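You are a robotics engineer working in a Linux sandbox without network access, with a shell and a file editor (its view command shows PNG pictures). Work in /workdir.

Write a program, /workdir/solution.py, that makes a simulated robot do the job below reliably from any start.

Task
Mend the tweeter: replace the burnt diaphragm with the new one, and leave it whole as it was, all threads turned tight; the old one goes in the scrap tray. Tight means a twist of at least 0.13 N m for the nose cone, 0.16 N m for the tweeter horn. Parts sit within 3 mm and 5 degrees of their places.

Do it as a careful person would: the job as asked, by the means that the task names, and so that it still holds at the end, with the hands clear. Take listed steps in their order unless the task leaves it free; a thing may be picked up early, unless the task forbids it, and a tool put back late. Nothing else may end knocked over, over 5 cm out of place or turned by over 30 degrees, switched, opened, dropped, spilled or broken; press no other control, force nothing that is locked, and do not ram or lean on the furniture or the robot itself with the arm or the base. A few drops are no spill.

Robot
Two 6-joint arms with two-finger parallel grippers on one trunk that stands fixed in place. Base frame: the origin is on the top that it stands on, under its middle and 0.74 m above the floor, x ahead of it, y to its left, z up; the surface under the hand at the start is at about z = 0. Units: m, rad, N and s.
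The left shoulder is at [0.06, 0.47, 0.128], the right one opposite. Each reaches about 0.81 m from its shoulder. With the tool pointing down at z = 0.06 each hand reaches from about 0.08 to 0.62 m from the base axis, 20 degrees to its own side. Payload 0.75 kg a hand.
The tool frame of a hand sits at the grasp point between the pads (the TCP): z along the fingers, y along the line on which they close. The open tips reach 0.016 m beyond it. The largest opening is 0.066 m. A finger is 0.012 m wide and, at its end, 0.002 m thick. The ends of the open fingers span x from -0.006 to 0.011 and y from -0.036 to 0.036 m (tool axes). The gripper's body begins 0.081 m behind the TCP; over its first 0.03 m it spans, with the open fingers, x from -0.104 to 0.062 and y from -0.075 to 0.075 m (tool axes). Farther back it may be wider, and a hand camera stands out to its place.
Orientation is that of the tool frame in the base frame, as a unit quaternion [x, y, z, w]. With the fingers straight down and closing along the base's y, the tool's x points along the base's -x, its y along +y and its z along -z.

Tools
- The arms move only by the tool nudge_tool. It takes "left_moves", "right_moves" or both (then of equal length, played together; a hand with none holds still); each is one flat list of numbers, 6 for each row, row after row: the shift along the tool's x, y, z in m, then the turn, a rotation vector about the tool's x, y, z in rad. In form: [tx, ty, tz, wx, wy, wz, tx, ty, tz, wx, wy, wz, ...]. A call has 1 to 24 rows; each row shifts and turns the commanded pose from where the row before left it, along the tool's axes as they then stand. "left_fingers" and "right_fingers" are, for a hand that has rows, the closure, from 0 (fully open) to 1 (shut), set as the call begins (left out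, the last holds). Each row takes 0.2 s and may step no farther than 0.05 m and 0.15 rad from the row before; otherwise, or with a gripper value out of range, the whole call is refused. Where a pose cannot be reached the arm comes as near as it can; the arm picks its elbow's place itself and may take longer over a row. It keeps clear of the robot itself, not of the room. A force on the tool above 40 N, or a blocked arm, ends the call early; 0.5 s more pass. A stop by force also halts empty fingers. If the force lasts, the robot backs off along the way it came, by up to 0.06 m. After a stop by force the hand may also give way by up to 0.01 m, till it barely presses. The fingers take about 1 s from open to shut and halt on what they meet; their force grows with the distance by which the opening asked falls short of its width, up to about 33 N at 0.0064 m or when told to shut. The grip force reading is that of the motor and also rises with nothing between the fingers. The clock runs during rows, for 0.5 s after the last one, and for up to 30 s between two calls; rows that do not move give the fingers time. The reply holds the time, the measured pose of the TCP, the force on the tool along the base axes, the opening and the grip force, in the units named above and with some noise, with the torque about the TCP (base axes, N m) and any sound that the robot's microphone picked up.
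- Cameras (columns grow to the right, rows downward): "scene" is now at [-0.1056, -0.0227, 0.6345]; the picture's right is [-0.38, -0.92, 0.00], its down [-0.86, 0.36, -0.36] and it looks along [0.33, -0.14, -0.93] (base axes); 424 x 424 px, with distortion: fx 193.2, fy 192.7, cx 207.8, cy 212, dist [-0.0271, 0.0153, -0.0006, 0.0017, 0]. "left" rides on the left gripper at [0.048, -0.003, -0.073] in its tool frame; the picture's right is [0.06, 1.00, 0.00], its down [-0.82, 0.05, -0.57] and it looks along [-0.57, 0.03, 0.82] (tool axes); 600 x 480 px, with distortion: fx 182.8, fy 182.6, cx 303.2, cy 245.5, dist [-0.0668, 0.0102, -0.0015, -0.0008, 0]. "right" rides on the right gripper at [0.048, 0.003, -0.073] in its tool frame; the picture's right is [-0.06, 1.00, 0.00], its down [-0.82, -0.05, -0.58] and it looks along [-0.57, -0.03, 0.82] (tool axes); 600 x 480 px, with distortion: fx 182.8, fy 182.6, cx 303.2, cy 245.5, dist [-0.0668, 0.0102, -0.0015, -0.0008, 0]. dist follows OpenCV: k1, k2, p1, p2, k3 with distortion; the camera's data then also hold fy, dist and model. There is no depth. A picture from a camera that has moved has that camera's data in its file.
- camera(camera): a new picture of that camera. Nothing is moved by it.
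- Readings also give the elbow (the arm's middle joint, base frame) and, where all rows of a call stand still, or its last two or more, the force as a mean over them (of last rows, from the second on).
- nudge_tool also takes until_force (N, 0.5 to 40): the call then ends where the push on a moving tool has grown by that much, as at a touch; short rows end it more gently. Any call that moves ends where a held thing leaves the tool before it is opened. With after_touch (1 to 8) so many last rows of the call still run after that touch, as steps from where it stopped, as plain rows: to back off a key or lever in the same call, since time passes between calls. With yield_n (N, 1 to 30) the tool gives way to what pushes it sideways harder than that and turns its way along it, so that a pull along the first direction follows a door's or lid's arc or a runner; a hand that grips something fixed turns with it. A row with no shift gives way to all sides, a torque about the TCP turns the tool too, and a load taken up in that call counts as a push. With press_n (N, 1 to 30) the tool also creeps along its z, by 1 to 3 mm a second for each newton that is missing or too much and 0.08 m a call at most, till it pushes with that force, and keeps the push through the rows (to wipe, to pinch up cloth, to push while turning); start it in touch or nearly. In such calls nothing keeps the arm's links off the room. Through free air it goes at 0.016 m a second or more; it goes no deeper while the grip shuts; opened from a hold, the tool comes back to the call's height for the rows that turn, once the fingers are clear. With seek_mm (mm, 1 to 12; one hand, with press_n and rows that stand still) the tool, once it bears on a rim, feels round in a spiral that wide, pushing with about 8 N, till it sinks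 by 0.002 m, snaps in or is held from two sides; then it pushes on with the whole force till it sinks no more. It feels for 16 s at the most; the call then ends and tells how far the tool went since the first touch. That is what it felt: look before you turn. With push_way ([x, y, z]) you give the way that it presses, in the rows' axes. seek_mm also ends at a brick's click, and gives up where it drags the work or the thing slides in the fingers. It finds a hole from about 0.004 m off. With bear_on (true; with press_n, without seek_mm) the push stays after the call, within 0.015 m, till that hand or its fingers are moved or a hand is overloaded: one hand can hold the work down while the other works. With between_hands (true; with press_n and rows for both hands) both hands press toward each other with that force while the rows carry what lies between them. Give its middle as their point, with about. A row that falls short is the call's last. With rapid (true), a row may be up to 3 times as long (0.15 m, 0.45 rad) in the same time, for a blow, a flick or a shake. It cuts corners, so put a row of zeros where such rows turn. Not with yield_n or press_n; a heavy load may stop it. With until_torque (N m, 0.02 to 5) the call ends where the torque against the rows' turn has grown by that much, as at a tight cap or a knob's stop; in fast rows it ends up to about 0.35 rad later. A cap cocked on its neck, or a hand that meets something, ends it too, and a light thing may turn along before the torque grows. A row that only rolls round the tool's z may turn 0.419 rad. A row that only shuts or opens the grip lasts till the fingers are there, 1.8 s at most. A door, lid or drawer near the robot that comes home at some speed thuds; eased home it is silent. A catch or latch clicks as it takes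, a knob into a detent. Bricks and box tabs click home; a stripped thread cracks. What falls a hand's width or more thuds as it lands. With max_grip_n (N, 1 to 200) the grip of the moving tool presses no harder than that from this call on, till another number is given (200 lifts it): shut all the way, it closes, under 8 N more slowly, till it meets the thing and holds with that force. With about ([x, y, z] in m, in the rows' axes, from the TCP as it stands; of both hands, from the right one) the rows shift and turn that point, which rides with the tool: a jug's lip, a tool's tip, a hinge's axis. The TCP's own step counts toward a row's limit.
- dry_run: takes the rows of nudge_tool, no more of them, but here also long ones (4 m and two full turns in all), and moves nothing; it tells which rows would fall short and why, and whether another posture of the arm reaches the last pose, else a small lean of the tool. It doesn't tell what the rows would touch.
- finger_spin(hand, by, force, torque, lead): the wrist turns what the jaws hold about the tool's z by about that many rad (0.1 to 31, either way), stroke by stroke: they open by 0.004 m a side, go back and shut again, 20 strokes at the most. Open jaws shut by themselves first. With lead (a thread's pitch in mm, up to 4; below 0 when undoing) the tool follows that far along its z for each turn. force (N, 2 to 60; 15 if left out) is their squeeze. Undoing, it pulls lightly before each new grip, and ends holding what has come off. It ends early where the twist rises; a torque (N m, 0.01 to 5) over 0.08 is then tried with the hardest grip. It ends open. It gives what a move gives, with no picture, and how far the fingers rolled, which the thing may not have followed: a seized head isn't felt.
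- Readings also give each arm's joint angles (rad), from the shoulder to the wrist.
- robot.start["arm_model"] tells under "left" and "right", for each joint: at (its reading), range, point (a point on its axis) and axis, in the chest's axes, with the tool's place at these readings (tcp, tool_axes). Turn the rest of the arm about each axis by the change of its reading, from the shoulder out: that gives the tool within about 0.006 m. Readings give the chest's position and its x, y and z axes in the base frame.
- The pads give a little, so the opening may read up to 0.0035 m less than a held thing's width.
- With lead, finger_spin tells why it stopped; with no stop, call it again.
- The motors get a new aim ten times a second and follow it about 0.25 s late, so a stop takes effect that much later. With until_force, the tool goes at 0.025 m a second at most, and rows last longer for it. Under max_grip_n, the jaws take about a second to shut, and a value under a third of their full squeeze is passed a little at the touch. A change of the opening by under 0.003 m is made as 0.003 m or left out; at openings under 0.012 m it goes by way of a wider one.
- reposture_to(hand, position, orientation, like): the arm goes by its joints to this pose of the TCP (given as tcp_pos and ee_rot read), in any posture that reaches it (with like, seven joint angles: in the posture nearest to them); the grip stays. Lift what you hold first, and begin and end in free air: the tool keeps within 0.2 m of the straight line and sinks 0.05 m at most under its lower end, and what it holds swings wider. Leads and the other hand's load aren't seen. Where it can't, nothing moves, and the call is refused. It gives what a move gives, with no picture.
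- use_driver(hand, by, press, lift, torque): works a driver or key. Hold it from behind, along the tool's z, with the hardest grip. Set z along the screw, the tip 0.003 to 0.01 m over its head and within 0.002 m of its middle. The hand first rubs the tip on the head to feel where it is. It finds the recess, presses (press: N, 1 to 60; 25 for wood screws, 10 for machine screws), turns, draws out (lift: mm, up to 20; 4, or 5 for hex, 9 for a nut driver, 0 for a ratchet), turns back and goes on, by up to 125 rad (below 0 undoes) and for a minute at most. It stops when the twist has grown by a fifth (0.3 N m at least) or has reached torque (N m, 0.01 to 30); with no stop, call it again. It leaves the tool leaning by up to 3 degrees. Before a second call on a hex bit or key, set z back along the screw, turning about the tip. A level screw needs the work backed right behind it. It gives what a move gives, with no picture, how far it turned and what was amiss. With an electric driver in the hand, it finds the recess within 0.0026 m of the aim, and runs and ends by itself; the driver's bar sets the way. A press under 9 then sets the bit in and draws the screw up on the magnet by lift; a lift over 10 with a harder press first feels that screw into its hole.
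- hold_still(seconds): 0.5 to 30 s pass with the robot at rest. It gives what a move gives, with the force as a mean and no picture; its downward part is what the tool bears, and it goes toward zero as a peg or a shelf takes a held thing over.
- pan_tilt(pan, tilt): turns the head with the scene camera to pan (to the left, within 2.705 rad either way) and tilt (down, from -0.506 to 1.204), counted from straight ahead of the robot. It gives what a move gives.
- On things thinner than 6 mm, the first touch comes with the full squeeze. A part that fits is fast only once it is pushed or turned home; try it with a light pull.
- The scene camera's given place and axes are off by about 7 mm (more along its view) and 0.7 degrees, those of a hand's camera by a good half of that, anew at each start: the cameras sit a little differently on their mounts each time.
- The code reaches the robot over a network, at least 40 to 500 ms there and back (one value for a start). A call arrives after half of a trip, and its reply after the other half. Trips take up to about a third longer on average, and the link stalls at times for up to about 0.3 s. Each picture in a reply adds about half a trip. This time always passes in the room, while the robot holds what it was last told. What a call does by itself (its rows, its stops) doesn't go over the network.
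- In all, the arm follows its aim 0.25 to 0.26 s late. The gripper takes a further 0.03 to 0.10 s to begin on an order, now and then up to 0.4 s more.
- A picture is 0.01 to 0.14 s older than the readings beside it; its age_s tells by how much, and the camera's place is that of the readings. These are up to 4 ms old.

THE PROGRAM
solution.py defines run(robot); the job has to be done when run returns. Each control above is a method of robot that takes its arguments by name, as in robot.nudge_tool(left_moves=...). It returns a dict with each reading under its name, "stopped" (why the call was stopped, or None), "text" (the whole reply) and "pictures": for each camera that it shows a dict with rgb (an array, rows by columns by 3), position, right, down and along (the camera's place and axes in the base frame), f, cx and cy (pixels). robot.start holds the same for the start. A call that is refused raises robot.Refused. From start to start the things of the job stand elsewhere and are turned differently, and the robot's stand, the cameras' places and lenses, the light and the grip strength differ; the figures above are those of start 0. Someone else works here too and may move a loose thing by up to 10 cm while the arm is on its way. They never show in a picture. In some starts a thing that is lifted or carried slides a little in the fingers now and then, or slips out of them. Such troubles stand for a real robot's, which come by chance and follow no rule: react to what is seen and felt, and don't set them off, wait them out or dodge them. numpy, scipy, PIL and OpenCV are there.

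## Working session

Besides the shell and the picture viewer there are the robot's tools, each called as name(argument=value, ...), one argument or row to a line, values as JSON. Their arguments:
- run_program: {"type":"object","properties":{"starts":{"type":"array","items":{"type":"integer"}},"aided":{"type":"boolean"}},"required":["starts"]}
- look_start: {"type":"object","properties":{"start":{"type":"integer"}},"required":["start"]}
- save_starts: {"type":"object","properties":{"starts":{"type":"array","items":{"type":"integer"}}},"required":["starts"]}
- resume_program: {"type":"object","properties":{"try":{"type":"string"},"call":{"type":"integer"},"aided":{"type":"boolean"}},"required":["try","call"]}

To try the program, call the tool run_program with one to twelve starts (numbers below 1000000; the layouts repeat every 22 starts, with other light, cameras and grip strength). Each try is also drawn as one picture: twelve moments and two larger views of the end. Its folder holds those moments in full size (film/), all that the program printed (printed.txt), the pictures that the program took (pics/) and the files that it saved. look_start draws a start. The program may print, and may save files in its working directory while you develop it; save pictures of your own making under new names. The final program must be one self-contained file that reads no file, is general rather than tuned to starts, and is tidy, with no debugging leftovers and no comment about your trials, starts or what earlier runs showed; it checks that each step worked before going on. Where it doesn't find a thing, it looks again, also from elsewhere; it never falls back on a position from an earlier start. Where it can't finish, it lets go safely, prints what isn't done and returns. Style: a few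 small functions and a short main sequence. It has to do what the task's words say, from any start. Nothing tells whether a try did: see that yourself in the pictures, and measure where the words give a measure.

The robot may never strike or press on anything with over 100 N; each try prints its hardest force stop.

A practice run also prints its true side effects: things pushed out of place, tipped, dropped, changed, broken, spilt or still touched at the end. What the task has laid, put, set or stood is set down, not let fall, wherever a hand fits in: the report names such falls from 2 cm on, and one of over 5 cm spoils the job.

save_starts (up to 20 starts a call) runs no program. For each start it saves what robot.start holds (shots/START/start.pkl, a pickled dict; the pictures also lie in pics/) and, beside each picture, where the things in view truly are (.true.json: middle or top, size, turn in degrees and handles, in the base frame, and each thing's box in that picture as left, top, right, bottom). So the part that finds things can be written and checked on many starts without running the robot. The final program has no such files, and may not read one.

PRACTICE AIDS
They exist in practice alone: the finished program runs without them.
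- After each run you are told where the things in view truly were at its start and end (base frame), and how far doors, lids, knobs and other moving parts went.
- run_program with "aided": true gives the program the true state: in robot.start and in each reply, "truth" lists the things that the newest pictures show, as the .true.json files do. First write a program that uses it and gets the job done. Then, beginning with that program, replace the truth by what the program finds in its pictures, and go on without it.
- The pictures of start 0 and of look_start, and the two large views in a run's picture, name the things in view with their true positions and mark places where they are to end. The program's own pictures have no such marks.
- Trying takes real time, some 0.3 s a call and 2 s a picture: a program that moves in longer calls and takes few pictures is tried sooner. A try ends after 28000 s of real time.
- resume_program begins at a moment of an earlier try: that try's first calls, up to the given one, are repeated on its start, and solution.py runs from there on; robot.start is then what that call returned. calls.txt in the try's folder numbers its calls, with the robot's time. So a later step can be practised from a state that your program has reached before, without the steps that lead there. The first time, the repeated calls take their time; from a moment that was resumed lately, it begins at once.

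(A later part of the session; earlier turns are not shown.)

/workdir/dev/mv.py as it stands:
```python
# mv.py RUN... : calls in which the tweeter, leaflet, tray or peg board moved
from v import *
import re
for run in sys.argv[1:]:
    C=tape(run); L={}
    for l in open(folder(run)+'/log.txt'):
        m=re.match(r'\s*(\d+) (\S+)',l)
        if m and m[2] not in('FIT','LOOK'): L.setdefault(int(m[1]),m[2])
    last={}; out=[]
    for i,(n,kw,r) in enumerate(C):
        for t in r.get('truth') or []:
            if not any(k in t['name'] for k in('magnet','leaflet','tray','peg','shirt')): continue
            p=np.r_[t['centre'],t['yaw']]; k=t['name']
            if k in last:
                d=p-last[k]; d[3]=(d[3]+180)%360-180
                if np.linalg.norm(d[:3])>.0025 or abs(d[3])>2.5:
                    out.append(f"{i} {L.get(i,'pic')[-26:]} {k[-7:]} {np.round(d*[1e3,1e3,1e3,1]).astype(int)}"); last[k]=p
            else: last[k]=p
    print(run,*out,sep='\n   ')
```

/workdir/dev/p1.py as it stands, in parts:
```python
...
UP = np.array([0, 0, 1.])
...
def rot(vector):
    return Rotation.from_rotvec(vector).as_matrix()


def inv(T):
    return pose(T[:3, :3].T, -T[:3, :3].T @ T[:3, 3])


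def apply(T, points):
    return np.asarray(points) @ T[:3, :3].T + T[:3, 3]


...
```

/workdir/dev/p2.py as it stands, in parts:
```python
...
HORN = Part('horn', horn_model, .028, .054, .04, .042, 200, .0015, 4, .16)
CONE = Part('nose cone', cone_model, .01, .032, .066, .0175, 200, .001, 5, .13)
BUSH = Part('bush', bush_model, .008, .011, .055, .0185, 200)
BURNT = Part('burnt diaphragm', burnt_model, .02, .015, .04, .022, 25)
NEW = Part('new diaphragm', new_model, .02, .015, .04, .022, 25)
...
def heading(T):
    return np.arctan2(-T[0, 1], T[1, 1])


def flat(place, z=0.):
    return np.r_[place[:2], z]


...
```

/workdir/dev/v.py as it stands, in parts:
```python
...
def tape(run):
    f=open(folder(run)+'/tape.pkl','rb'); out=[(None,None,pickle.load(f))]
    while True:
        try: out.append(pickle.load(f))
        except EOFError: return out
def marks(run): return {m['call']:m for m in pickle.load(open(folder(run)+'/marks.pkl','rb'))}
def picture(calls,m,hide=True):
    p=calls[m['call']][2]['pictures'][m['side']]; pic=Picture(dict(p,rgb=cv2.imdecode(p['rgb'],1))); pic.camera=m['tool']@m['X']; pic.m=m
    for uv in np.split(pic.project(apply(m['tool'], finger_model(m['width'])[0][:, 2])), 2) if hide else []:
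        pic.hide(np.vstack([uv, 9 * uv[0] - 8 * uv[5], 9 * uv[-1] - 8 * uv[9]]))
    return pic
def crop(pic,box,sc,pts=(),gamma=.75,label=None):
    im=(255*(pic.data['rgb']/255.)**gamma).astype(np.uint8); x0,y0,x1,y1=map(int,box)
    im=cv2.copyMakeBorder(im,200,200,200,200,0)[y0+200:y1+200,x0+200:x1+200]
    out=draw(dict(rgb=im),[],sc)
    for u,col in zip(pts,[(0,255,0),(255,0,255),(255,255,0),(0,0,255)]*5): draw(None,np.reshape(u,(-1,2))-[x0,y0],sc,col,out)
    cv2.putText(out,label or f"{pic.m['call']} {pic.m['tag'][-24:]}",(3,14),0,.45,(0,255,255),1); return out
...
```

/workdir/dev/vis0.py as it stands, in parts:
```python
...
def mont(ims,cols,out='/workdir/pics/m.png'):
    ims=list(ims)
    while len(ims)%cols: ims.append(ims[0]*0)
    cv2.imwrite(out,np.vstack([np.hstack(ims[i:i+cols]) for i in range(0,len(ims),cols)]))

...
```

```bash
cd /workdir/dev; sed -i "s/t\['yaw'\]\]; k/t.get('yaw',0)]; k/" mv.py; python3 mv.py 021_start1 021_start21 021_start11 021_start8 021_start7; grep -h "NOTE" ../runs/021*/log.txt | sed -E 's/lag.*NOTE/NOTE/' | cut -c1-200
```

```text
021_start1
   75 take_off/unscrew/roll  magnet [-1 -3  0  1]
   81 take_off/unscrew/roll  magnet [-1 -3  0  1]
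   94 take_off/unscrew/roll  magnet [-3 -2  0  0]
   278 put_on/enter/stir  magnet [-2 -4  0  1]
   286 put_on/screw_home/roll  magnet [-3  0  0  0]
   303 put_on/screw_home/roll  magnet [ 0 -3  0 -2]
   347 put_on/screw_home/roll  magnet [ 0 -3  0 -1]
021_start21
   275 put_on/screw_home/roll  magnet [ 0 -3  0 -1]
   292 put_on/screw_home/roll  magnet [-2 -4  0  0]
   351 put_on/screw_home/roll  magnet [  1  -6   0 -13]
021_start11
   190 hand_over/set_down/open  magnet [ 0 -4  0  0]
   289 put_on/screw_home/roll  magnet [-1 -3  0  0]
   352 put_on/screw_home/roll  magnet [-2 -3  0 -1]
   358 put_on/screw_home/roll  magnet [-1 -3  0 -1]
   364 put_on/screw_home/roll  magnet [ 2 -2  0 -2]
021_start8
   80 take_off/unscrew/roll  magnet [-3 -2  0  1]
   97 take_off/unscrew/roll  magnet [ 0 -4  0 -1]
   104 travel leaflet [18 -8  0  4]
   113 take_off/travel leaflet [-20  33   0  -2]
   191 hand_over/set_down/open  magnet [ 1 -5  0  0]
   260 pick_up/viewpoints/travel leaflet [ 3 -1  0  0]
   283 put_on/enter/stir  magnet [-2 -2  0  1]
   351 put_on/screw_home/roll  magnet [ 0 -1  0 -4]
   363 put_on/screw_home/roll  magnet [ 0 -5  0 -6]
021_start7
   89 take_off/unscrew/roll  magnet [-1 -3  0  0]
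   103 travel leaflet [ 5 -3  0  2]
303 put_on/screw_home/roll t686 r foot [0.3 1.2 65.7] NOTE stopped in row 8 (right hand): the torque grew by the amount asked; the commanded pose is now the measured one
308 put_on/screw_home/roll t694 r foot [0 0.4 66] NOTE stopped in row 6 (right hand): the torque grew by the amount asked; the commanded pose is now the measured one
353 put_on/screw_home/roll t803 r foot [-0.3 1 40.1] NOTE stopped in row 5 (right hand): the torque grew by the amount asked; the commanded pose is now the measured one
358 put_on/screw_home/roll t812 r foot [-0.4 0.5 40] NOTE stopped in row 6 (right hand): the torque grew by the amount asked; the commanded pose is now the measured one
 50 take_off/glide t98 r foot [-0.1 0.3 103.9] NOTE stopped in row 1 (right hand): the held thing left the tool; the commanded pose is now the measured one
308 put_on/screw_home/roll t669 r foot [0.5 0.7 65.6] NOTE stopped in row 12 (right hand): the torque grew by the amount asked; the commanded pose is now the measured one
315 put_on/screw_home/roll t682 r foot [1.1 -0.2 66] NOTE stopped in row 4 (right hand): the torque grew by the amount asked; the commanded pose is now the measured one
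364 put_on/screw_home/roll t797 r foot [1.3 -0.2 40.1] NOTE stopped in row 5 (right hand): the torque grew by the amount asked; the commanded pose is now the measured one
369 put_on/screw_home/roll t804 r foot [-0.1 0.6 39.9] NOTE stopped in row 4 (right hand): the torque grew by the amount asked; the commanded pose is now the measured one
161 find_tweeter/viewpoints/travel t337 l tcp [178.3 -62.9 185.8] NOTE left hand out of reach, approached as far as the arm can: row 21 (row 21: the arm is stretched; short by 0.013 m and 0.0 rad)
162 viewpoints/travel/settle t339 l tcp [171.8 -62.6 186] NOTE left hand out of reach, approached as far as the arm can: row 5 (row 5: the arm is stretched; short by 0.007 m and 0.0 rad)
165 hand_over/find_tweeter/settle t341 l tcp [4.2 13.8 173.1] NOTE left hand out of reach, approached as far as the arm can: row 2 (row 2: the arm is stretched; short by 0.018 m and 0.035 rad)
298 put_on/screw_home/roll t647 r foot [1.8 1 66] NOTE stopped in row 9 (right hand): the torque grew by the amount asked; the commanded pose is now the measured one
305 put_on/screw_home/roll t661 r foot [0.5 1 66] NOTE stopped in row 6 (right hand): the torque grew by the amount asked; the commanded pose is now the measured one
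351 put_on/screw_home/roll t773 r foot [0.7 -1.9 39.6] NOTE stopped in row 7 (right hand): the torque grew by the amount asked; the commanded pose is now the measured one
356 put_on/screw_home/roll t780 r foot [0 -3.2 40] NOTE stopped in row 5 (right hand): the torque grew by the amount asked; the commanded pose is now the measured one
165 find_tweeter/viewpoints/travel t346 l tcp [173.8 -62.2 185] NOTE left hand out of reach, approached as far as the arm can: row 21 (row 21: the arm is stretched; short by 0.017 m and 0.017 rad)
166 viewpoints/travel/settle t347 l tcp [172.4 -63.2 184] NOTE left hand out of reach, approached as far as the arm can: row 5 (row 5: the arm is stretched; short by 0.004 m and 0.0 rad)
169 hand_over/find_tweeter/settle t349 l tcp [27 68 182.3] NOTE left hand out of reach, approached as far as the arm can: row 1 (row 1: the arm is stretched; short by 0.023 m and 0.017 rad)
194 rest/travel t395 l tcp [-45.1 56.8 198.6] NOTE left hand out of reach, approached as far as the arm can: row 5 (row 5: the arm is stretched; short by 0.015 m and 0.0 rad)
198 pick_up/viewpoints/travel t406 r tcp [11.4 -53.4 126.3] NOTE right hand out of reach, approached as far as the arm can: row 16 (row 16: the arm would meet the other arm; short by 0.029 m and 0.07 
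199 viewpoints/travel/settle t407 r tcp [11.7 -53.1 126.4] NOTE right hand out of reach, approached as far as the arm can: row 1 (row 1: the arm would meet the other arm; short by 0.001 m and 0.087 ra
201 pick_up/settle t408 r tcp [11.8 -52.9 126.4] NOTE right hand out of reach, approached as far as the arm can: row 1 (row 1: the arm would meet the other arm; short by 0.028 m and 0.0 rad)
202 pick_up/settle t409 r tcp [11.8 -52.9 126.5] NOTE right hand out of reach, approached as far as the arm can: row 1 (row 1: the arm would meet the other arm; short by 0.029 m and 0.0 rad)
203 pick_up/settle t409 r tcp [11.8 -52.6 126.5] NOTE right hand out of reach, approached as far as the arm can: row 1 (row 1: the arm would meet the other arm; short by 0.028 m and 0.0 rad)
205 pick_up/glide t410 r tcp [11.8 -52.5 126.6] NOTE right hand out of reach, approached as far as the arm can: row 1 (row 1: the arm would meet the other arm; short by 0.004 m and 0.0 rad)
206 pick_up/glide t411 r tcp [11.8 -52.5 126.6] NOTE right hand out of reach, approached as far as the arm can: row 1 (row 1: the arm would meet the other arm; short by 0.004 m and 0.0 rad)
207 pick_up/settle t412 r tcp [13.6 -53.2 126.5] NOTE right hand out of reach, approached as far as the arm can: row 3 (row 3: the arm would meet the other arm; short by 0.006 m and 0.0 rad)
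208 pick_up/settle t413 r tcp [13.8 -53.2 126.5] NOTE right hand out of reach, approached as far as the arm can: row 1 (row 1: the arm would meet the other arm; short by 0.027 m and 0.0 rad)
211 pick_up/viewpoints/travel t419 r tcp [13.2 -54.4 126.6] NOTE right hand out of reach, approached as far as the arm can: row 2 (row 2: the arm would meet the other arm; short by 0.023 m and 0.052 r
212 viewpoints/travel/settle t421 r tcp [18.5 -53.5 126.9] NOTE right hand out of reach, approached as far as the arm can: row 5 (row 5: the arm would meet the other arm; short by 0.007 m and 0.0 rad)
214 pick_up/settle t422 r tcp [18.6 -53.3 127.1] NOTE right hand out of reach, approached as far as the arm can: row 1 (row 1: the arm would meet the other arm; short by 0.03 m and 0.0 rad)
215 pick_up/settle t423 r tcp [18.7 -53.2 127.2] NOTE right hand out of reach, approached as far as the arm can: row 1 (row 1: the arm would meet the other arm; short by 0.029 m and 0.0 rad)
216 pick_up/settle t424 r tcp [18.8 -53 127.3] NOTE right hand out of reach, approached as far as the arm can: row 1 (row 1: the arm would meet the other arm; short by 0.03 m and 0.0 rad)
218 pick_up/glide t425 r tcp [19 -52.8 127.5] NOTE right hand out of reach, approached as far as the arm can: row 2 (row 2: the arm would meet the other arm; short by 0.004 m and 0.0 rad)
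219 pick_up/glide t426 r tcp [19.1 -52.7 127.5] NOTE right hand out of reach, approached as far as the arm can: row 1 (row 1: the arm would meet the other arm; short by 0.004 m and 0.0 rad)
220 pick_up/settle t427 r tcp [23.6 -53.8 125.9] NOTE right hand out of reach, approached as far as the arm can: row 3 (row 3: the arm would meet the other arm; short by 0.006 m and 0.0 rad)
221 pick_up/settle t428 r tcp [23.7 -53.7 126] NOTE right hand out of reach, approached as far as the arm can: row 1 (row 1: the arm would meet the other arm; short by 0.029 m and 0.0 rad)
224 pick_up/viewpoints/travel t434 r tcp [23 -54.9 127] NOTE right hand out of reach, approached as far as the arm can: row 2 (row 2: the arm would meet the other arm; short by 0.029 m and 0.14 rad)
225 viewpoints/travel/settle t436 r tcp [26.2 -53.6 130.1] NOTE right hand out of reach, approached as far as the arm can: row 7 (row 7: the arm would meet the other arm; short by 0.006 m and 0.0 rad)
227 pick_up/settle t437 r tcp [26.3 -53.4 130.3] NOTE right hand out of reach, approached as far as the arm can: row 1 (row 1: the arm would meet the other arm; short by 0.025 m and 0.0 rad)
228 pick_up/settle t438 r tcp [26.4 -53.3 130.3] NOTE right hand out of reach, approached as far as the arm can: row 1 (row 1: the arm would meet the other arm; short by 0.025 m and 0.0 rad)
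229 pick_up/settle t438 r tcp [26.4 -53.2 130.4] NOTE right hand out of reach, approached as far as the arm can: row 1 (row 1: the arm would meet the other arm; short by 0.027 m and 0.0 rad)
231 pick_up/glide t439 r tcp [26.6 -52.7 130.5] NOTE right hand out of reach, approached as far as the arm can: row 1 (row 1: the arm would meet the other arm; short by 0.004 m and 0.0 rad)
232 pick_up/glide t440 r tcp [26.6 -52.6 130.6] NOTE right hand out of reach, approached as far as the arm can: row 1 (row 1: the arm would meet the other arm; short by 0.004 m and 0.0 rad)
233 pick_up/settle t441 r tcp [29.1 -53.9 129.9] NOTE right hand out of reach, approached as far as the arm can: row 3 (row 3: the arm would meet the other arm; short by 0.004 m and 0.0 rad)
234 pick_up/settle t442 r tcp [29.2 -53.8 130] NOTE right hand out of reach, approached as far as the arm can: row 1 (row 1: the arm would meet the other arm; short by 0.027 m and 0.0 rad)
237 pick_up/viewpoints/travel t448 r tcp [29.9 -52.1 129.9] NOTE right hand out of reach, approached as far as the arm can: row 2 (row 2: the arm would meet the other arm; short by 0.013 m and 0.122 r
238 viewpoints/travel/settle t450 r tcp [29.8 -51.7 130] NOTE right hand out of reach, approached as far as the arm can: row 10 (row 10: the arm would meet the other arm; short by 0.006 m and 0.0 rad)
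240 pick_up/settle t452 r tcp [29.9 -51.7 130] NOTE right hand out of reach, approached as far as the arm can: row 1 (row 1: the arm would meet the other arm; short by 0.026 m and 0.0 rad)
241 pick_up/settle t452 r tcp [29.9 -51.6 130.1] NOTE right hand out of reach, approached as far as the arm can: row 1 (row 1: the arm would meet the other arm; short by 0.027 m and 0.0 rad)
242 pick_up/settle t453 r tcp [30 -51.6 130.1] NOTE right hand out of reach, approached as far as the arm can: row 1 (row 1: the arm would meet the other arm; short by 0.026 m and 0.0 rad)
244 pick_up/glide t454 r tcp [30.1 -51.5 130.1] NOTE right hand out of reach, approached as far as the arm can: row 2 (row 2: the arm would meet the other arm; short by 0.004 m and 0.0 rad)
245 pick_up/glide t455 r tcp [30.1 -51.4 130.1] NOTE right hand out of reach, approached as far as the arm can: row 1 (row 1: the arm would meet the other arm; short by 0.003 m and 0.0 rad)
247 pick_up/settle t460 r tcp [31.1 -50.7 130.7] NOTE right hand out of reach, approached as far as the arm can: row 1 (row 1: the arm would meet the other arm; short by 0.022 m and 0.0 rad)
250 pick_up/viewpoints/travel t465 r tcp [30.8 -50.9 130.3] NOTE right hand out of reach, approached as far as the arm can: row 1 (row 1: the arm would meet the other arm; short by 0.004 m and 0.0 rad
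251 viewpoints/travel/settle t469 r tcp [30.6 -50.7 129.6] NOTE right hand out of reach, approached as far as the arm can: row 19 (row 19: the arm would meet the other arm; short by 0.006 m and 0.0 ra
252 viewpoints/travel/settle t470 r tcp [30.4 -51.7 129.5] NOTE right hand out of reach, approached as far as the arm can: row 3 (row 3: the arm would meet the other arm; short by 0.004 m and 0.0 rad)
254 pick_up/settle t471 r tcp [30.7 -51.6 129.5] NOTE right hand out of reach, approached as far as the arm can: row 1 (row 1: the arm would meet the other arm; short by 0.024 m and 0.0 rad)
255 pick_up/settle t472 r tcp [30.8 -51.6 129.6] NOTE right hand out of reach, approached as far as the arm can: row 1 (row 1: the arm would meet the other arm; short by 0.027 m and 0.0 rad)
256 pick_up/settle t473 r tcp [30.9 -51.5 129.7] NOTE right hand out of reach, approached as far as the arm can: row 1 (row 1: the arm would meet the other arm; short by 0.027 m and 0.0 rad)
258 pick_up/glide t474 r tcp [31 -51.6 129.7] NOTE right hand out of reach, approached as far as the arm can: row 1 (row 1: the arm would meet the other arm; short by 0.004 m and 0.0 rad)
259 pick_up/glide t475 r tcp [31.1 -51.6 129.7] NOTE right hand out of reach, approached as far as the arm can: row 1 (row 1: the arm would meet the other arm; short by 0.004 m and 0.0 rad)
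260 pick_up/settle t476 r tcp [34.4 -52.9 128.5] NOTE right hand out of reach, approached as far as the arm can: row 3 (row 3: the arm would meet the other arm; short by 0.004 m and 0.0 rad) the right
261 pick_up/settle t477 r tcp [34.5 -52.8 128.6] NOTE right hand out of reach, approached as far as the arm can: row 1 (row 1: the arm would meet the other arm; short by 0.027 m and 0.0 rad) the right
262 pick_up/grip t479 r tcp [35.4 -52.2 128.8] NOTE the right wrist leant on something, up to 6 N
263 pick_up/open t482 r tcp [36.2 -52.2 129.1] NOTE the right wrist leant on something, up to 6 N
311 put_on/screw_home/roll t690 r foot [1.2 2.7 65.6] NOTE stopped in row 9 (right hand): the torque grew by the amount asked; the commanded pose is now the measured one
316 put_on/screw_home/roll t699 r foot [-1.3 0.8 66.1] NOTE stopped in row 11 (right hand): the torque grew by the amount asked; the commanded pose is now the measured one
363 put_on/screw_home/roll t815 r foot [0.5 -1.5 39.9] NOTE stopped in row 9 (right hand): the torque grew by the amount asked; the commanded pose is now the measured one
368 put_on/screw_home/roll t823 r foot [0 -2.6 40] NOTE stopped in row 4 (right hand): the torque grew by the amount asked; the commanded pose is now the measured one
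```

```bash
cd /workdir; for s in 1 21 11 8; do echo start $s; grep -E "screw_home/roll.*foot|enter/stir|slide_home/stir" runs/021_start$s/log.txt | sed -E 's/tilt.*q6/q6/; s/put_on.//; s/ STOP.*/ STOP/; s/screw_home.//; s/ lag [^]]*]//; s/ t[0-9]+ r foot//; s/ w [0-9.]+ [0-9.]+ TRUE//' | cut -c1-150; done | head -62
```

```text
start 1
211 enter/stir [-0.7 -0.9 69.9] q6 1.691 F [0 -0.5 -1.8] Tz -0.01 new  [0 -1 69.5] y49 t1 my-86  
215 slide_home/stir [-0.5 0.6 42.4] q6 1.689 F [-0.6 -1.1 4.5] Tz 0.02 new  [1 0 42.5] y49 t1 my-86  
238 enter/stir [-0.1 -0.7 71.1] q6 1.682 F [-1.8 -3.1 -0.9] Tz -0.06 bush [-1 0 74.5] y359 t0 my-86  
241 slide_home/stir [0.1 -0.7 52.1] q6 1.682 F [-0.1 1.8 -2.1] Tz 0.01 bush [0 -1 55.5] y359 t0 my-86  
266 enter/stir [1.6 1.6 75.2] q6 -2.854 F [-0.3 -1.7 2.1] Tz 0 nose [-1 -4 74] y182 t0 my-86  
270 enter/stir [2.6 1.8 74.9] q6 -2.857 F [-0.3 -2.8 2.1] Tz 0.01 nose [0 -4 74] y182 t0 my-86  
274 enter/stir [-1.2 1.6 75] q6 -2.848 F [0.6 -1.1 3.7] Tz 0 nose [-4 -4 74] y182 t0 my-86  
278 enter/stir [0.8 1.2 71] q6 -2.852 F [-0.3 -0.5 -0.5] Tz 0.02 nose [0 0 70] y181 t0 my-85  
280 roll [-0.2 8.5 70.2] q6 2.84 F [-0.2 1.9 -2.8] Tz 0.09 nose [0 0 69] y216 t0 my-85  
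286 roll [-1.4 -1.3 68.1] q6 2.841 F [-1.3 -1.1 2] Tz 0.13 nose [0 0 68] y248 t0 my-85  
291 roll [0.6 0.6 67.2] q6 2.838 F [-0.4 -1.1 0.1] Tz 0.09 nose [0 0 67] y288 t0 my-85  
297 roll [0.7 -2.3 66.3] q6 2.833 F [0.4 -1.2 2] Tz 0.1 nose [1 0 66] y324 t0 my-85  
303 roll [0.3 1.2 65.7] q6 -0.047 F [-0.3 -0.1 2] Tz -0.2 nose [0 0 66] y169 t0 my-87 STOP
308 roll [0 0.4 66] q6 1.543 F [0.4 2.5 3.2] Tz -0.2 nose [0 0 66] y158 t0 my-87 STOP
333 enter/stir [0 1 44.2] q6 -2.845 F [0 -1.6 -1.3] Tz -0.02 horn [0 0 45] y225 t0 my-86  
335 roll [1.4 0.8 43.2] q6 2.841 F [0.4 1.7 0.9] Tz 0.13 horn [0 0 43] y261 t0 my-87  
341 roll [0.6 -1 42] q6 2.833 F [-0.5 1 1.4] Tz 0.07 horn [0 0 42] y296 t0 my-88  
347 roll [0 -2.2 40.4] q6 2.834 F [-0.4 -4 -0.1] Tz 0.04 horn [0 0 41] y331 t0 my-88  
353 roll [-0.3 1 40.1] q6 -1.166 F [0.4 2.9 3.5] Tz -0.29 horn [0 0 40] y236 t0 my-88 STOP
358 roll [-0.4 0.5 40] q6 1.56 F [-0.9 0.4 1.7] Tz -0.41 horn [0 0 40] y224 t0 my-89 STOP
start 21
212 enter/stir [0.1 -0.4 67.1] q6 1.677 F [-0.3 0.7 -1.9] Tz 0 new  [1 -1 67.5] y51 t0 my-93  
216 slide_home/stir [-0.4 1.3 41.6] q6 1.665 F [-0.7 -3.8 7] Tz -0.01 new  [0 0 42.5] y52 t0 my-93  
237 enter/stir [-0.2 0.5 70.8] q6 1.679 F [0.3 -0.9 0.2] Tz 0 bush [1 0 73.5] y2 t1 my-93  
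240 slide_home/stir [-0.7 1.1 53.1] q6 1.679 F [0.3 1.7 -0.2] Tz -0.02 bush [0 0 55.5] y3 t1 my-93  
266 enter/stir [0.2 -0.9 69.9] q6 -2.864 F [-0.3 0.7 -0.7] Tz 0 nose [0 -1 71] y186 t1 my-93  
268 roll [0.6 1 70.6] q6 2.841 F [-0.5 -2 1.2] Tz 0.04 nose [0 0 71] y219 t1 my-93  
275 roll [0.2 -0.4 68.2] q6 2.84 F [1.2 1.4 0.9] Tz 0.1 nose [0 0 69] y252 t0 my-93  
281 roll [-0.4 -2 67.6] q6 2.84 F [-0.5 -0.2 2] Tz 0.11 nose [0 0 68] y293 t0 my-92  
286 roll [0.6 0.2 66.6] q6 2.833 F [0.1 0.1 0.7] Tz 0.08 nose [0 0 67] y329 t0 my-92  
292 roll [-0.2 -2 65.5] q6 2.841 F [-1 -3.8 7.7] Tz 0.13 nose [0 0 66] y6 t0 my-93  
298 roll [1.8 1 66] q6 0.134 F [1.4 4.1 0.7] Tz -0.1 nose [0 0 66] y195 t0 my-94 STOP
305 roll [0.5 1 66] q6 1.513 F [-0.4 0.1 0.6] Tz -0.21 nose [0 0 66] y195 t0 my-94 STOP
331 enter/stir [0.2 1.2 44.7] q6 -2.854 F [-1 -2.3 -1.9] Tz -0.04 horn [0 0 45] y221 t0 my-94  
333 roll [0.2 1.3 44] q6 2.838 F [-1.5 0.1 0.3] Tz 0.03 horn [0 0 43] y256 t0 my-94  
338 roll [0.9 -0.2 41.8] q6 2.829 F [-0.3 -0.8 0.6] Tz 0.06 horn [0 0 42] y290 t0 my-94  
345 roll [1 -0.6 40.9] q6 2.838 F [0 -3 0.2] Tz 0.07 horn [0 0 41] y325 t0 my-94  
351 roll [0.7 -1.9 39.6] q6 -0.929 F [-3 -2.4 2.4] Tz -0.27 horn [0 0 40] y236 t0 my-106 STOP
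356 roll [0 -3.2 40] q6 1.461 F [0.2 -0.1 0.6] Tz -0.3 horn [0 0 40] y226 t0 my-106 STOP
start 11
217 enter/stir [-0.9 -0.1 67.8] q6 1.405 F [-0.1 0.4 -0.2] Tz -0.01 new  [0 0 68.5] y33 t0 my-91  
221 slide_home/stir [-0.7 0.6 40.3] q6 1.403 F [-0.3 0.6 3.7] Tz 0 new  [0 0 40.5] y33 t1 my-91  
252 enter/stir [-0.4 -0.3 70.8] q6 1.396 F [-1.3 -3.8 -1.9] Tz 0.02 bush [-1 0 72.5] y4 t0 my-91  
255 slide_home/stir [-0.5 1.1 54.1] q6 1.395 F [-1.1 -1.7 -0.6] Tz 0.02 bush [0 1 55.5] y4 t0 my-91  
281 enter/stir [-0.1 0 69.3] q6 -2.824 F [-0.1 0.3 -0.2] Tz -0.06 nose [0 0 70] y186 t0 my-90  
283 roll [0.9 -0.8 68.4] q6 2.838 F [0.8 0.9 1] Tz 0.07 nose [0 0 69] y222 t0 my-91  
289 roll [-0.1 -1.1 68.4] q6 2.833 F [0.1 1.5 4.5] Tz 0.1 nose [0 0 68] y257 t0 my-91  
296 roll [-0.3 -0.5 67.2] q6 2.838 F [1.1 1.5 -0.1] Tz 0.07 nose [0 0 67] y291 t0 my-90  
302 roll [0.3 -1.3 66.6] q6 2.84 F [0.3 -1.3 2.9] Tz 0.06 nose [0 0 66] y327 t0 my-90  
308 roll [0.5 0.7 65.6] q6 1.292 F [0.7 3.1 3.1] Tz -0.33 nose [0 0 66] y109 t0 my-92 STOP
315 roll [1.1 -0.2 66] q6 1.375 F [0.3 3.6 0.3] Tz -0.15 nose [0 0 66] y109 t0 my-92 STOP
343 enter/stir [0.5 0.8 44.7] q6 -2.827 F [0.1 -0.7 -0.1] Tz 0 horn [0 0 45] y221 t0 my-91  
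345 roll [1.1 0.8 43.6] q6 2.841 F [0.9 2.7 2.9] Tz 0.03 horn [0 0 43] y257 t0 my-92  
352 roll [-0.2 -2.7 42] q6 2.838 F [1.6 -0.5 0.1] Tz 0.11 horn [0 0 42] y292 t0 my-92  
358 roll [-0.6 -3.7 40.5] q6 2.838 F [-0.1 -4.2 2] Tz 0.1 horn [0 0 41] y328 t0 my-93  
364 roll [1.3 -0.2 40.1] q6 -1.196 F [2.2 3.6 3.9] Tz -0.25 horn [0 0 40] y236 t0 my-95 STOP
369 roll [-0.1 0.6 39.9] q6 1.36 F [1.7 3.2 2.3] Tz -0.22 horn [0 0 40] y229 t0 my-95 STOP
start 8
216 enter/stir [1.8 1.1 75.5] q6 1.421 F [0.5 -2 2.8] Tz -0.01 new  [3 1 74.5] y309 t1 my-54  
220 enter/stir [2.5 0.7 75.8] q6 1.41 F [-0.4 0.1 2.4] Tz 0.01 new  [4 1 74.5] y309 t1 my-54  
224 enter/stir [-1.9 -0.8 69.3] q6 1.426 F [-0.8 -2.3 -2] Tz -0.01 new  [-1 -1 67.5] y309 t1 my-54  
```

View /workdir/runs/021_start8/film.png

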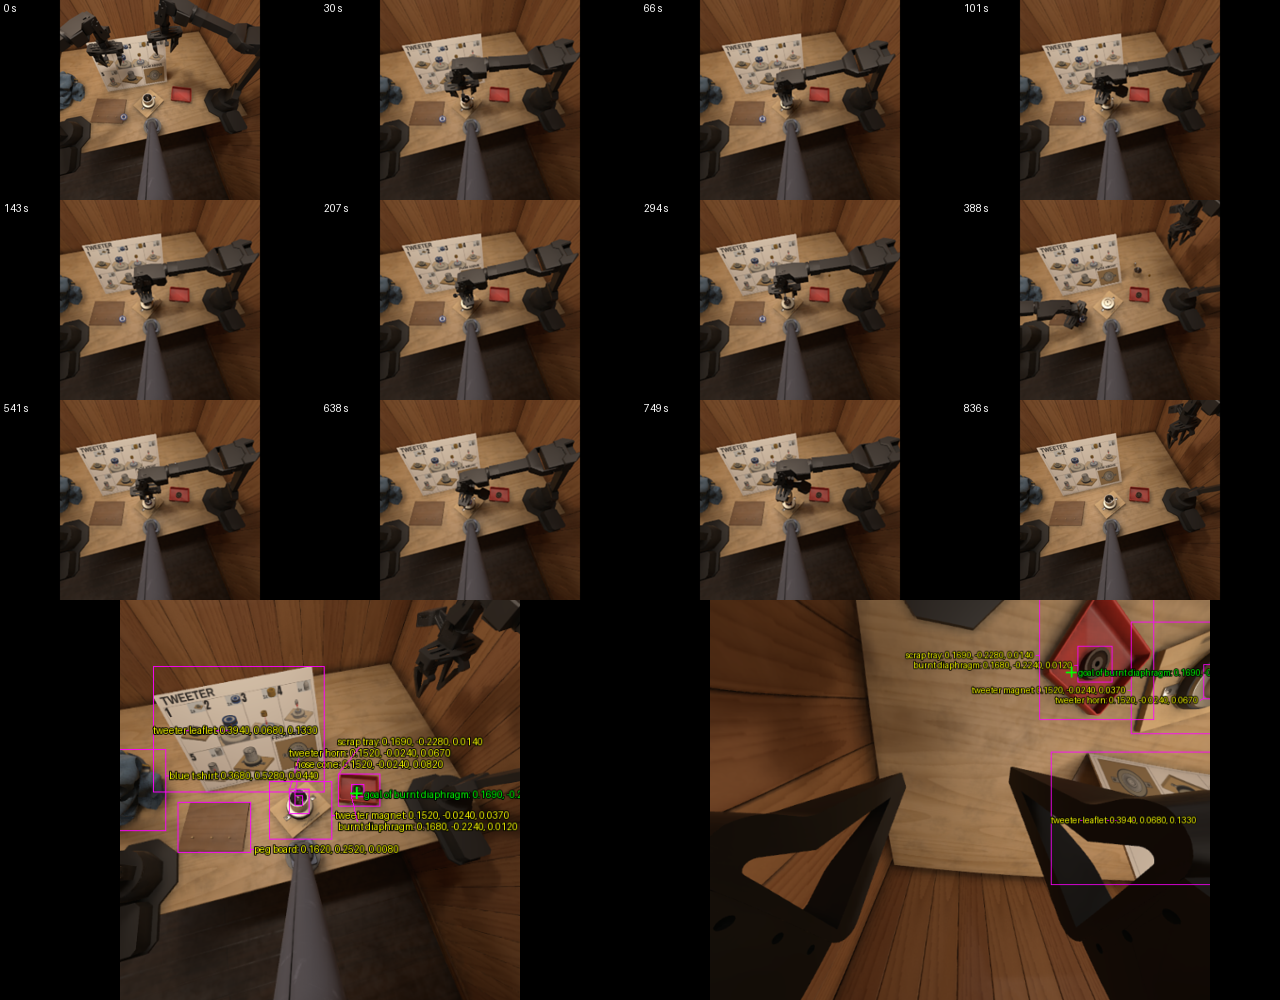

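```bash
cd /workdir/dev; python3 - <<'E'
from v import *
for run,calls in (('021_start8',(103,104,105,112,113,260)),('021_start7',(102,103,104))):
    C=tape(run)
    print([t for t in C[0][2]['truth'] if 'leaflet' in t['name']])
    for i in calls:
        r=C[i][2]
        if 'right_tcp_pos' in r: print(i,r['right_tcp_pos'],np.round(np.degrees(heading(Rotation.from_quat(r['right_ee_rot']).as_matrix()))))
E
cat > g1.py <<'E'
# g1.py RUN... : in-hand fits against the truth (tool frame, mm)
from v import *
for run in sys.argv[1:]:
    print(run)
    for k,m in marks(run).items():
        for name,T,s in m['fits'][:1]:
            if not(m['part'] and name in m['part']): continue
            tr={t['name']:t for t in m['truth']}; P=[p for p in (HORN,CONE,BUSH,BURNT,NEW) if p.name==m['part']][0]
            t=[v for n,v in tr.items() if P.name in n]; G=inv(m['tool'])@T; out=''
            tw=[f for f in m['fits'] if f[0]=='tweeter' and f[2]>.42]
            if t and tw:
                W=tw[0][1]; rel=np.array(t[0]['centre'])-flat(tr['tweeter magnet']['centre'])-P.height/2*UP
                true=apply(inv(m['tool']),W[:3,3]+W[:3,:3]@rot(-heading(W)*UP)@rel); out=f'true {np.round(1000*(true-m["grasp"][:3,3]),1)} t{t[0]["tilt"]}'
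            print(' ',k,m['tag'][-18:].ljust(18),name.ljust(5),f'{s:.2f}','fit',np.round(1000*(G-m['grasp'])[:3,3],1),np.round(np.degrees(G[:2,2]),1),out)
E
python3 g1.py 021_start1 | grep -v "comes_up\|set_down\|scrap" | cut -c1-120
```

```text
[{'name': 'tweeter leaflet', 'centre': [0.393, 0.044, 0.133], 'size': [0.42, 0.193, 0.265], 'yaw': -91.0, 'tilt': 0, 'foot_top_z': [0.0, 0.265]}]
103 [0.1511, -0.0163, 0.11] 77.0
104 [0.4299, -0.2807, 0.061] 27.0
105 [0.4271, -0.2841, 0.0552] 27.0
113 [0.1538, -0.0198, 0.1259] -6.0
260 [0.4299, -0.2828, 0.1161] 26.0
[{'name': 'tweeter leaflet', 'centre': [0.392, -0.12, 0.133], 'size': [0.42, 0.193, 0.265], 'yaw': -97.0, 'tilt': 0, 'foot_top_z': [0.0, 0.265]}]
102 [0.151, -0.1352, 0.1121] 75.0
103 [0.3972, -0.4855, 0.0602] -3.0
104 [0.394, -0.4855, 0.0546] -3.0
021_start1
  49 take_off/look      horn  0.48 fit [-0.6  0.4  1.2] [ 0.5 -1.1] true [ 0.7 -0.1  0.3] t1
  99 take_off/look      cone  0.57 fit [ 0.2 -0.2  1.9] [ 0.3 -0.7] true [ 0.5  0.3 -0.5] t0
  121 take_off/look      bush  0.35 fit [-1.8  0.7  4.9] [ 0.9 -0.7] true [-0.3  0.   0.1] t0
  146 take_off/look      burnt 0.92 fit [-1.1 -0.1  3.6] [ 0.5 -0. ] true [-0.6  0.   1.4] t0
  180 hand_over/pick_up  new   0.69 fit [-0.6 -0.5  0.7] [0.5 0.8] 
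  184 hand_over/look     new   0.80 fit [-0.2  0.2  0.6] [-0.1 -0.3] true [ 1.2 -2.8  0.1] t1
  203 pick_up            new   0.75 fit [-0.8  0.   0.8] [ 0.8 -0.2] 
  208 put_on/enter/look  new   0.67 fit [-0.8  0.1  1. ] [ 1.3 -0.2] true [-1.5 -0.   0.1] t0
  210 put_on/enter/look  new   0.66 fit [-0.8  0.1  1. ] [ 1.3 -0.5] true [-0.5  0.1  0.1] t0
  212 put_on/enter/look  new   0.68 fit [-1.   0.   1.2] [ 1.5 -0.5] true [-1.  -0.1  0.1] t1
  216 on/slide_home/look new   0.57 fit [-0.6 -0.   0.8] [ 1.  -0.5] true [-1.5 -0.4 -0.5] t1
  228 pick_up            bush  0.29 fit [-0.5 -0.   1.2] [ 0.6 -0.1] 
  233 put_on/enter/look  bush  0.29 fit [-0.9 -0.1  2.4] [0.8 0. ] true [ 0.7  0.2 -2.7] t1
  237 put_on/enter/look  bush  0.42 fit [-1.7 -0.1  3.3] [1.1 0. ] true [ 0.3  0.4 -3. ] t1
  239 put_on/enter/look  bush  0.45 fit [0.1 0.  1.1] [ 0.4 -0.2] true [ 0.6  0.2 -3.4] t0
  242 on/slide_home/look bush  0.29 fit [-0.6  0.3 -0.4] [ 0.6 -0.3] true [-0.5 -0.1 -3.7] t0
  257 pick_up            cone  0.32 fit [-0.1  0.3 -2.1] [-0. -0.] 
  263 put_on/enter/look  cone  0.26 fit [-0.6  0.1 -0.1] [ 0.6 -0.6] true [-5.9  1.1  1. ] t1
  265 put_on/enter/look  cone  0.28 fit [ 0.  -0.9 -1.1] [0.5 0.3] true [-5.6  0.4  0.8] t0
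  267 put_on/enter/look  cone  0.37 fit [ 0.4  0.9 -0.8] [-0.2  0.9] true [-6.2  0.6  0.8] t0
  269 put_on/enter/look  cone  0.31 fit [ 1.9 -0.4 -2.5] [-0.8  0.3] true [-5.5  0.5  1.1] t1
  271 put_on/enter/look  cone  0.25 fit [ 0.  -0.6  0.1] [0.1 1.2] true [-6.4  0.3  0.8] t0
  273 put_on/enter/look  cone  0.34 fit [ 1.8 -0.1 -1.4] [-1.  -0.2] true [-5.4  0.6  1. ] t0
  275 put_on/enter/look  cone  0.40 fit [ 0.1  0.8 -0.9] [0.2 0.1] true [-6.2  0.2  0.9] t0
  277 put_on/enter/look  cone  0.29 fit [ 2.2 -0.6 -2.1] [-1.1 -0.4] true [-5.5  0.7  0.6] t0
  279 put_on/enter/look  cone  0.40 fit [ 3.7  0.9 -3.5] [-2.1  0.8] true [-6.4  0.1  0.7] t0
  321 pick_up            horn  0.62 fit [ 0.1 -0.3  0.5] [-0.1  0.8] 
  327 put_on/enter/look  horn  0.50 fit [-1.8  0.3  1.4] [ 0.4 -1.1] true [-0.8 -0.2  0.3] t1
  329 put_on/enter/look  horn  0.47 fit [-1.8  0.6  1.4] [ 0.3 -1.5] true [-1.2  0.7  0.1] t0
  332 put_on/enter/look  horn  0.48 fit [ 0.1 -0.2  0.4] [-1.3 -0.5] true [-1.2  0.3 -0.5] t0
  334 put_on/enter/look  horn  0.47 fit [-1.3 -0.7  0.8] [0.5 0.8] true [-1.7  0.  -0.6] t0
```

```bash
cd /workdir; awk '($1>=125 && $1<=131) || ($1>=220 && $1<=228) || ($1>=248 && $1<=257)' runs/021_start1/log.txt | sed -E 's/tilt.*Tz [^ ]+//; s/ y[0-9]+ t.*//' | cut -c1-150; python3 dev/v.py 021_start1 | tr ')' '\n' | grep -E "pick_up" | tr '\n' ' '
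```

```text
125 set_down/settle t270 r foot [151.6 -369.1 12.7] lag [0.3 -0.7 0.7]  w 13.9 33 TRUE bush [150 -368 12.5]
126 set_down/glide t272 r foot [151.6 -369.1 -0.1] lag [4.2 -0.7 8.7]  w 13.9 32.5 TRUE bush [150 -368 0.5]
127   FIT bush 0.28 moved [0 -0.1 -2.2] tilt [0.3 -0.1] at [308.3 -426.8 -2.4]
128 set_down/open t275 r tcp [151.2 -368.7 17.6] lag [4.2 -0.2 8.7]  w 31.7 0 TRUE bush [150 -368 0.5]
129 set_down/glide t277 r tcp [152.9 -368.9 42.3] lag [-2 -1.7 -3.2]  w 31.7 0.1 TRUE bush [150 -368 0.5]
131 take_off/travel t282 r tcp [4.9 -4.8 124.8] lag [4.9 -4.8 -5.2]  w 55.8 0.1 TRUE bush [150 -368 0.5]
220 pick_up/open t479 r tcp [-0.2 0.6 108.8] lag [-1.8 -1.6 -3.3]  w 31.7 0.1 TRUE new  [1 0 40.5]
221 pick_up/viewpoints/travel t483 r tcp [152.9 -366.2 93.9] lag [0.9 2.8 2.9]  w 31.7 0 TRUE new  [1 0 40.5]
222 viewpoints/travel/settle t486 r tcp [150.5 -366.3 89.5] lag [-1.5 2.7 -1.5]  w 31.7 0.1 TRUE new  [1 0 40.5]
223   FIT bush 0.76 moved [0.4 -0.1 -1.1] tilt [-0.3 0] at [308.7 -426.8 -1.3]
224 pick_up/settle t490 r tcp [152.9 -369.1 35.7] lag [0.5 0 0]  w 31.7 0.1 TRUE new  [1 0 40.5]
225   FIT bush 0.62 moved [0.8 0 -2.3] tilt [-0.1 0] at [309.6 -426.8 -3.6]
226 pick_up/glide t493 r tcp [153 -369.3 14.7] lag [3.5 -0.2 4.7]  w 31.7 0 TRUE new  [1 0 40.5]
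227 pick_up/grip t494 r tcp [152.4 -364.8 14.6] lag [2.9 4.3 4.6]  w 13.9 32.6 TRUE new  [1 0 40.5]
228   FIT bush 0.29 moved [0.5 0.1 -1.2] tilt [-0.2 -0.1] at [309.2 -422.4 -4.9]
248 viewpoints/travel/settle t545 r tcp [262 -300.2 106.9] lag [-2.7 0.5 -5.1]  w 36 0 TRUE bush [0 -1 55.5]
249   FIT cone 0.54 moved [0.1 0.2 0.1] tilt [0 -0.1] at [411.5 -356.3 0.3]
250 pick_up/settle t549 r tcp [255.9 -298.2 59.7] lag [1.1 0.4 1.4]  w 36 0.1 TRUE bush [0 -1 55.5]
251 pick_up/settle t553 r tcp [255.8 -298.1 57.6] lag [1 0.5 -0.7]  w 36 0 TRUE bush [0 -1 55.5]
252 pick_up/settle t556 r tcp [253.2 -298.2 57.6] lag [-1.6 0.4 -0.7]  w 36 0.1 TRUE bush [0 -1 55.5]
253   FIT cone 0.51 moved [-1.4 -0.4 0.4] tilt [-0.2 0.2] at [416.1 -360.7 0.7]
254 pick_up/glide t560 r tcp [259.2 -301.7 16.5] lag [2.4 3.3 4.8]  w 36 0 TRUE bush [0 -1 55.5]
255 pick_up/settle t563 r tcp [259.6 -303.1 18.7] lag [0.3 -0.2 0.5]  w 36 0.1 TRUE bush [0 -1 55.5]
256 pick_up/grip t565 r tcp [259.2 -302.2 18.6] lag [-0.4 0.9 -0.1]  w 17.8 32.1 TRUE bush [0 -1 55.5]
257   FIT cone 0.32 moved [0 0.3 2.1] tilt [0.3 -0.1] at [415.8 -359.7 2.8]
, (173, 'hand_over/pick_up' , (176, 'hand_over/pick_up' , (180, 'hand_over/pick_up' , (196, 'pick_up' , (200, 'pick_up' , (203, 'pick_up' , (223, 'pick_up' , (225, 'pick_up' , (228, 'pick_up' , (249, 'pick_up' , (253, 'pick_up' , (257, 'pick_up' , (315, 'pick_up' , (317, 'pick_up' , (321, 'pick_up' 
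```

```bash
cd /workdir; python3 dev/v.py 021_start1 4 2.2 220,100,390,300 223 225 228 233 249 253 257 263
```

```text
(no output)
```

View /workdir/pics/m.png

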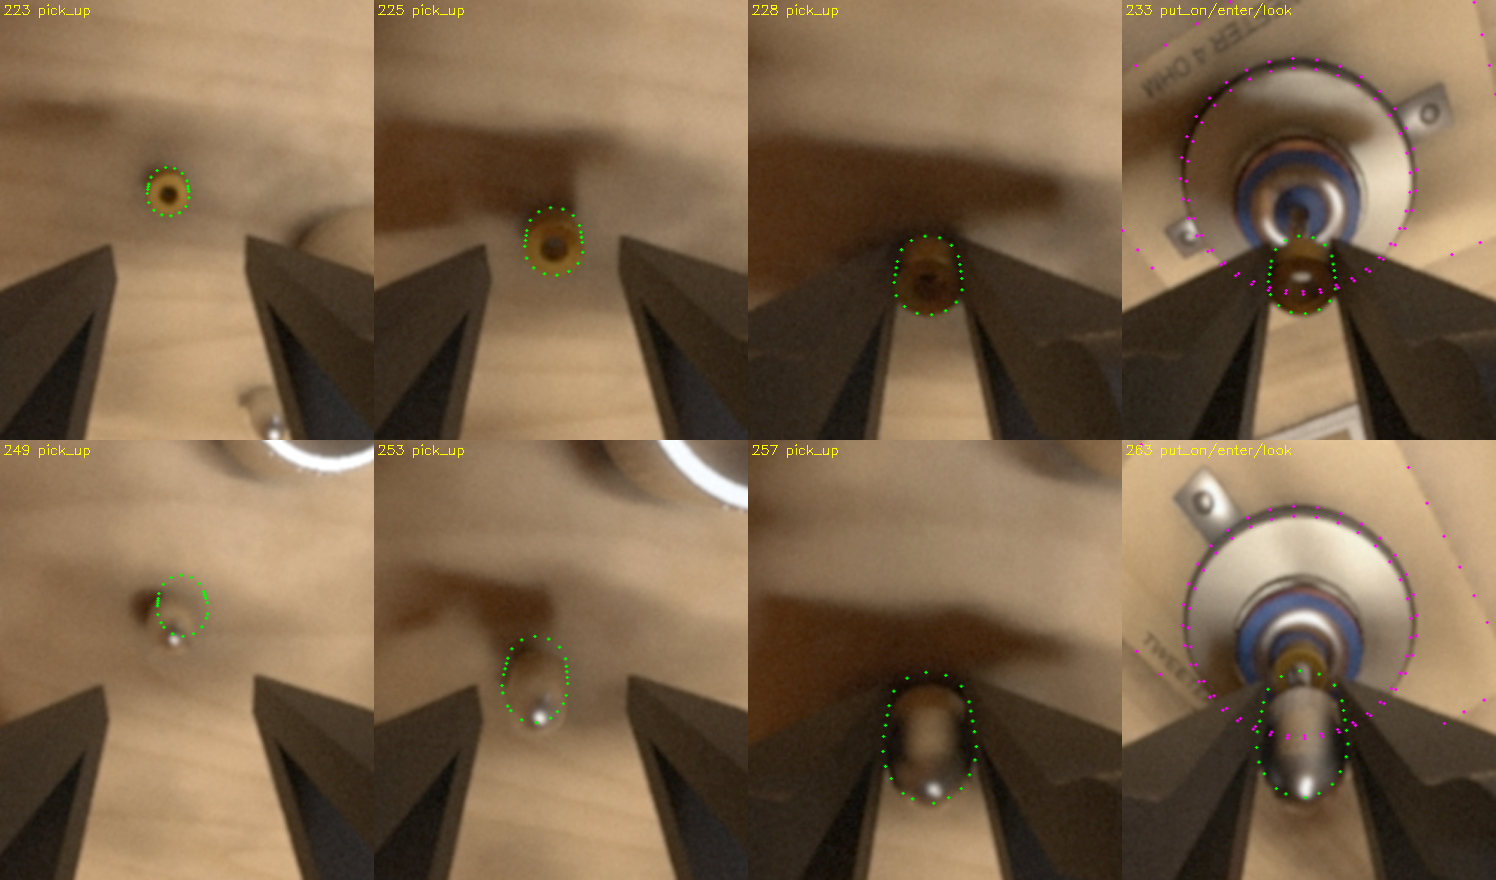

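```bash
cd /workdir/dev; python3 - <<'E'
from v import *
ims=[]
for run in ('021_start1','021_start21','021_start11','021_start8','021_start7'):
    C,M=tape(run),marks(run)
    ks=[k for k,m in M.items() if m['fits'] and m['fits'][0][0]=='cone' and not m['part']]
    ks=ks[:2] if ks else []
    ks=[k+3 for k,m in M.items() if m['tag']=='set_down' and m['part']=='nose cone']+ks
    for k in ks:
        m=M[k]; pic=picture(C,m); ims.append(crop(pic,(235,150,365,290),2,[],label=f'{run[9:]} {k}'))
mont(ims,6)
E
```

```text
(no output)
```

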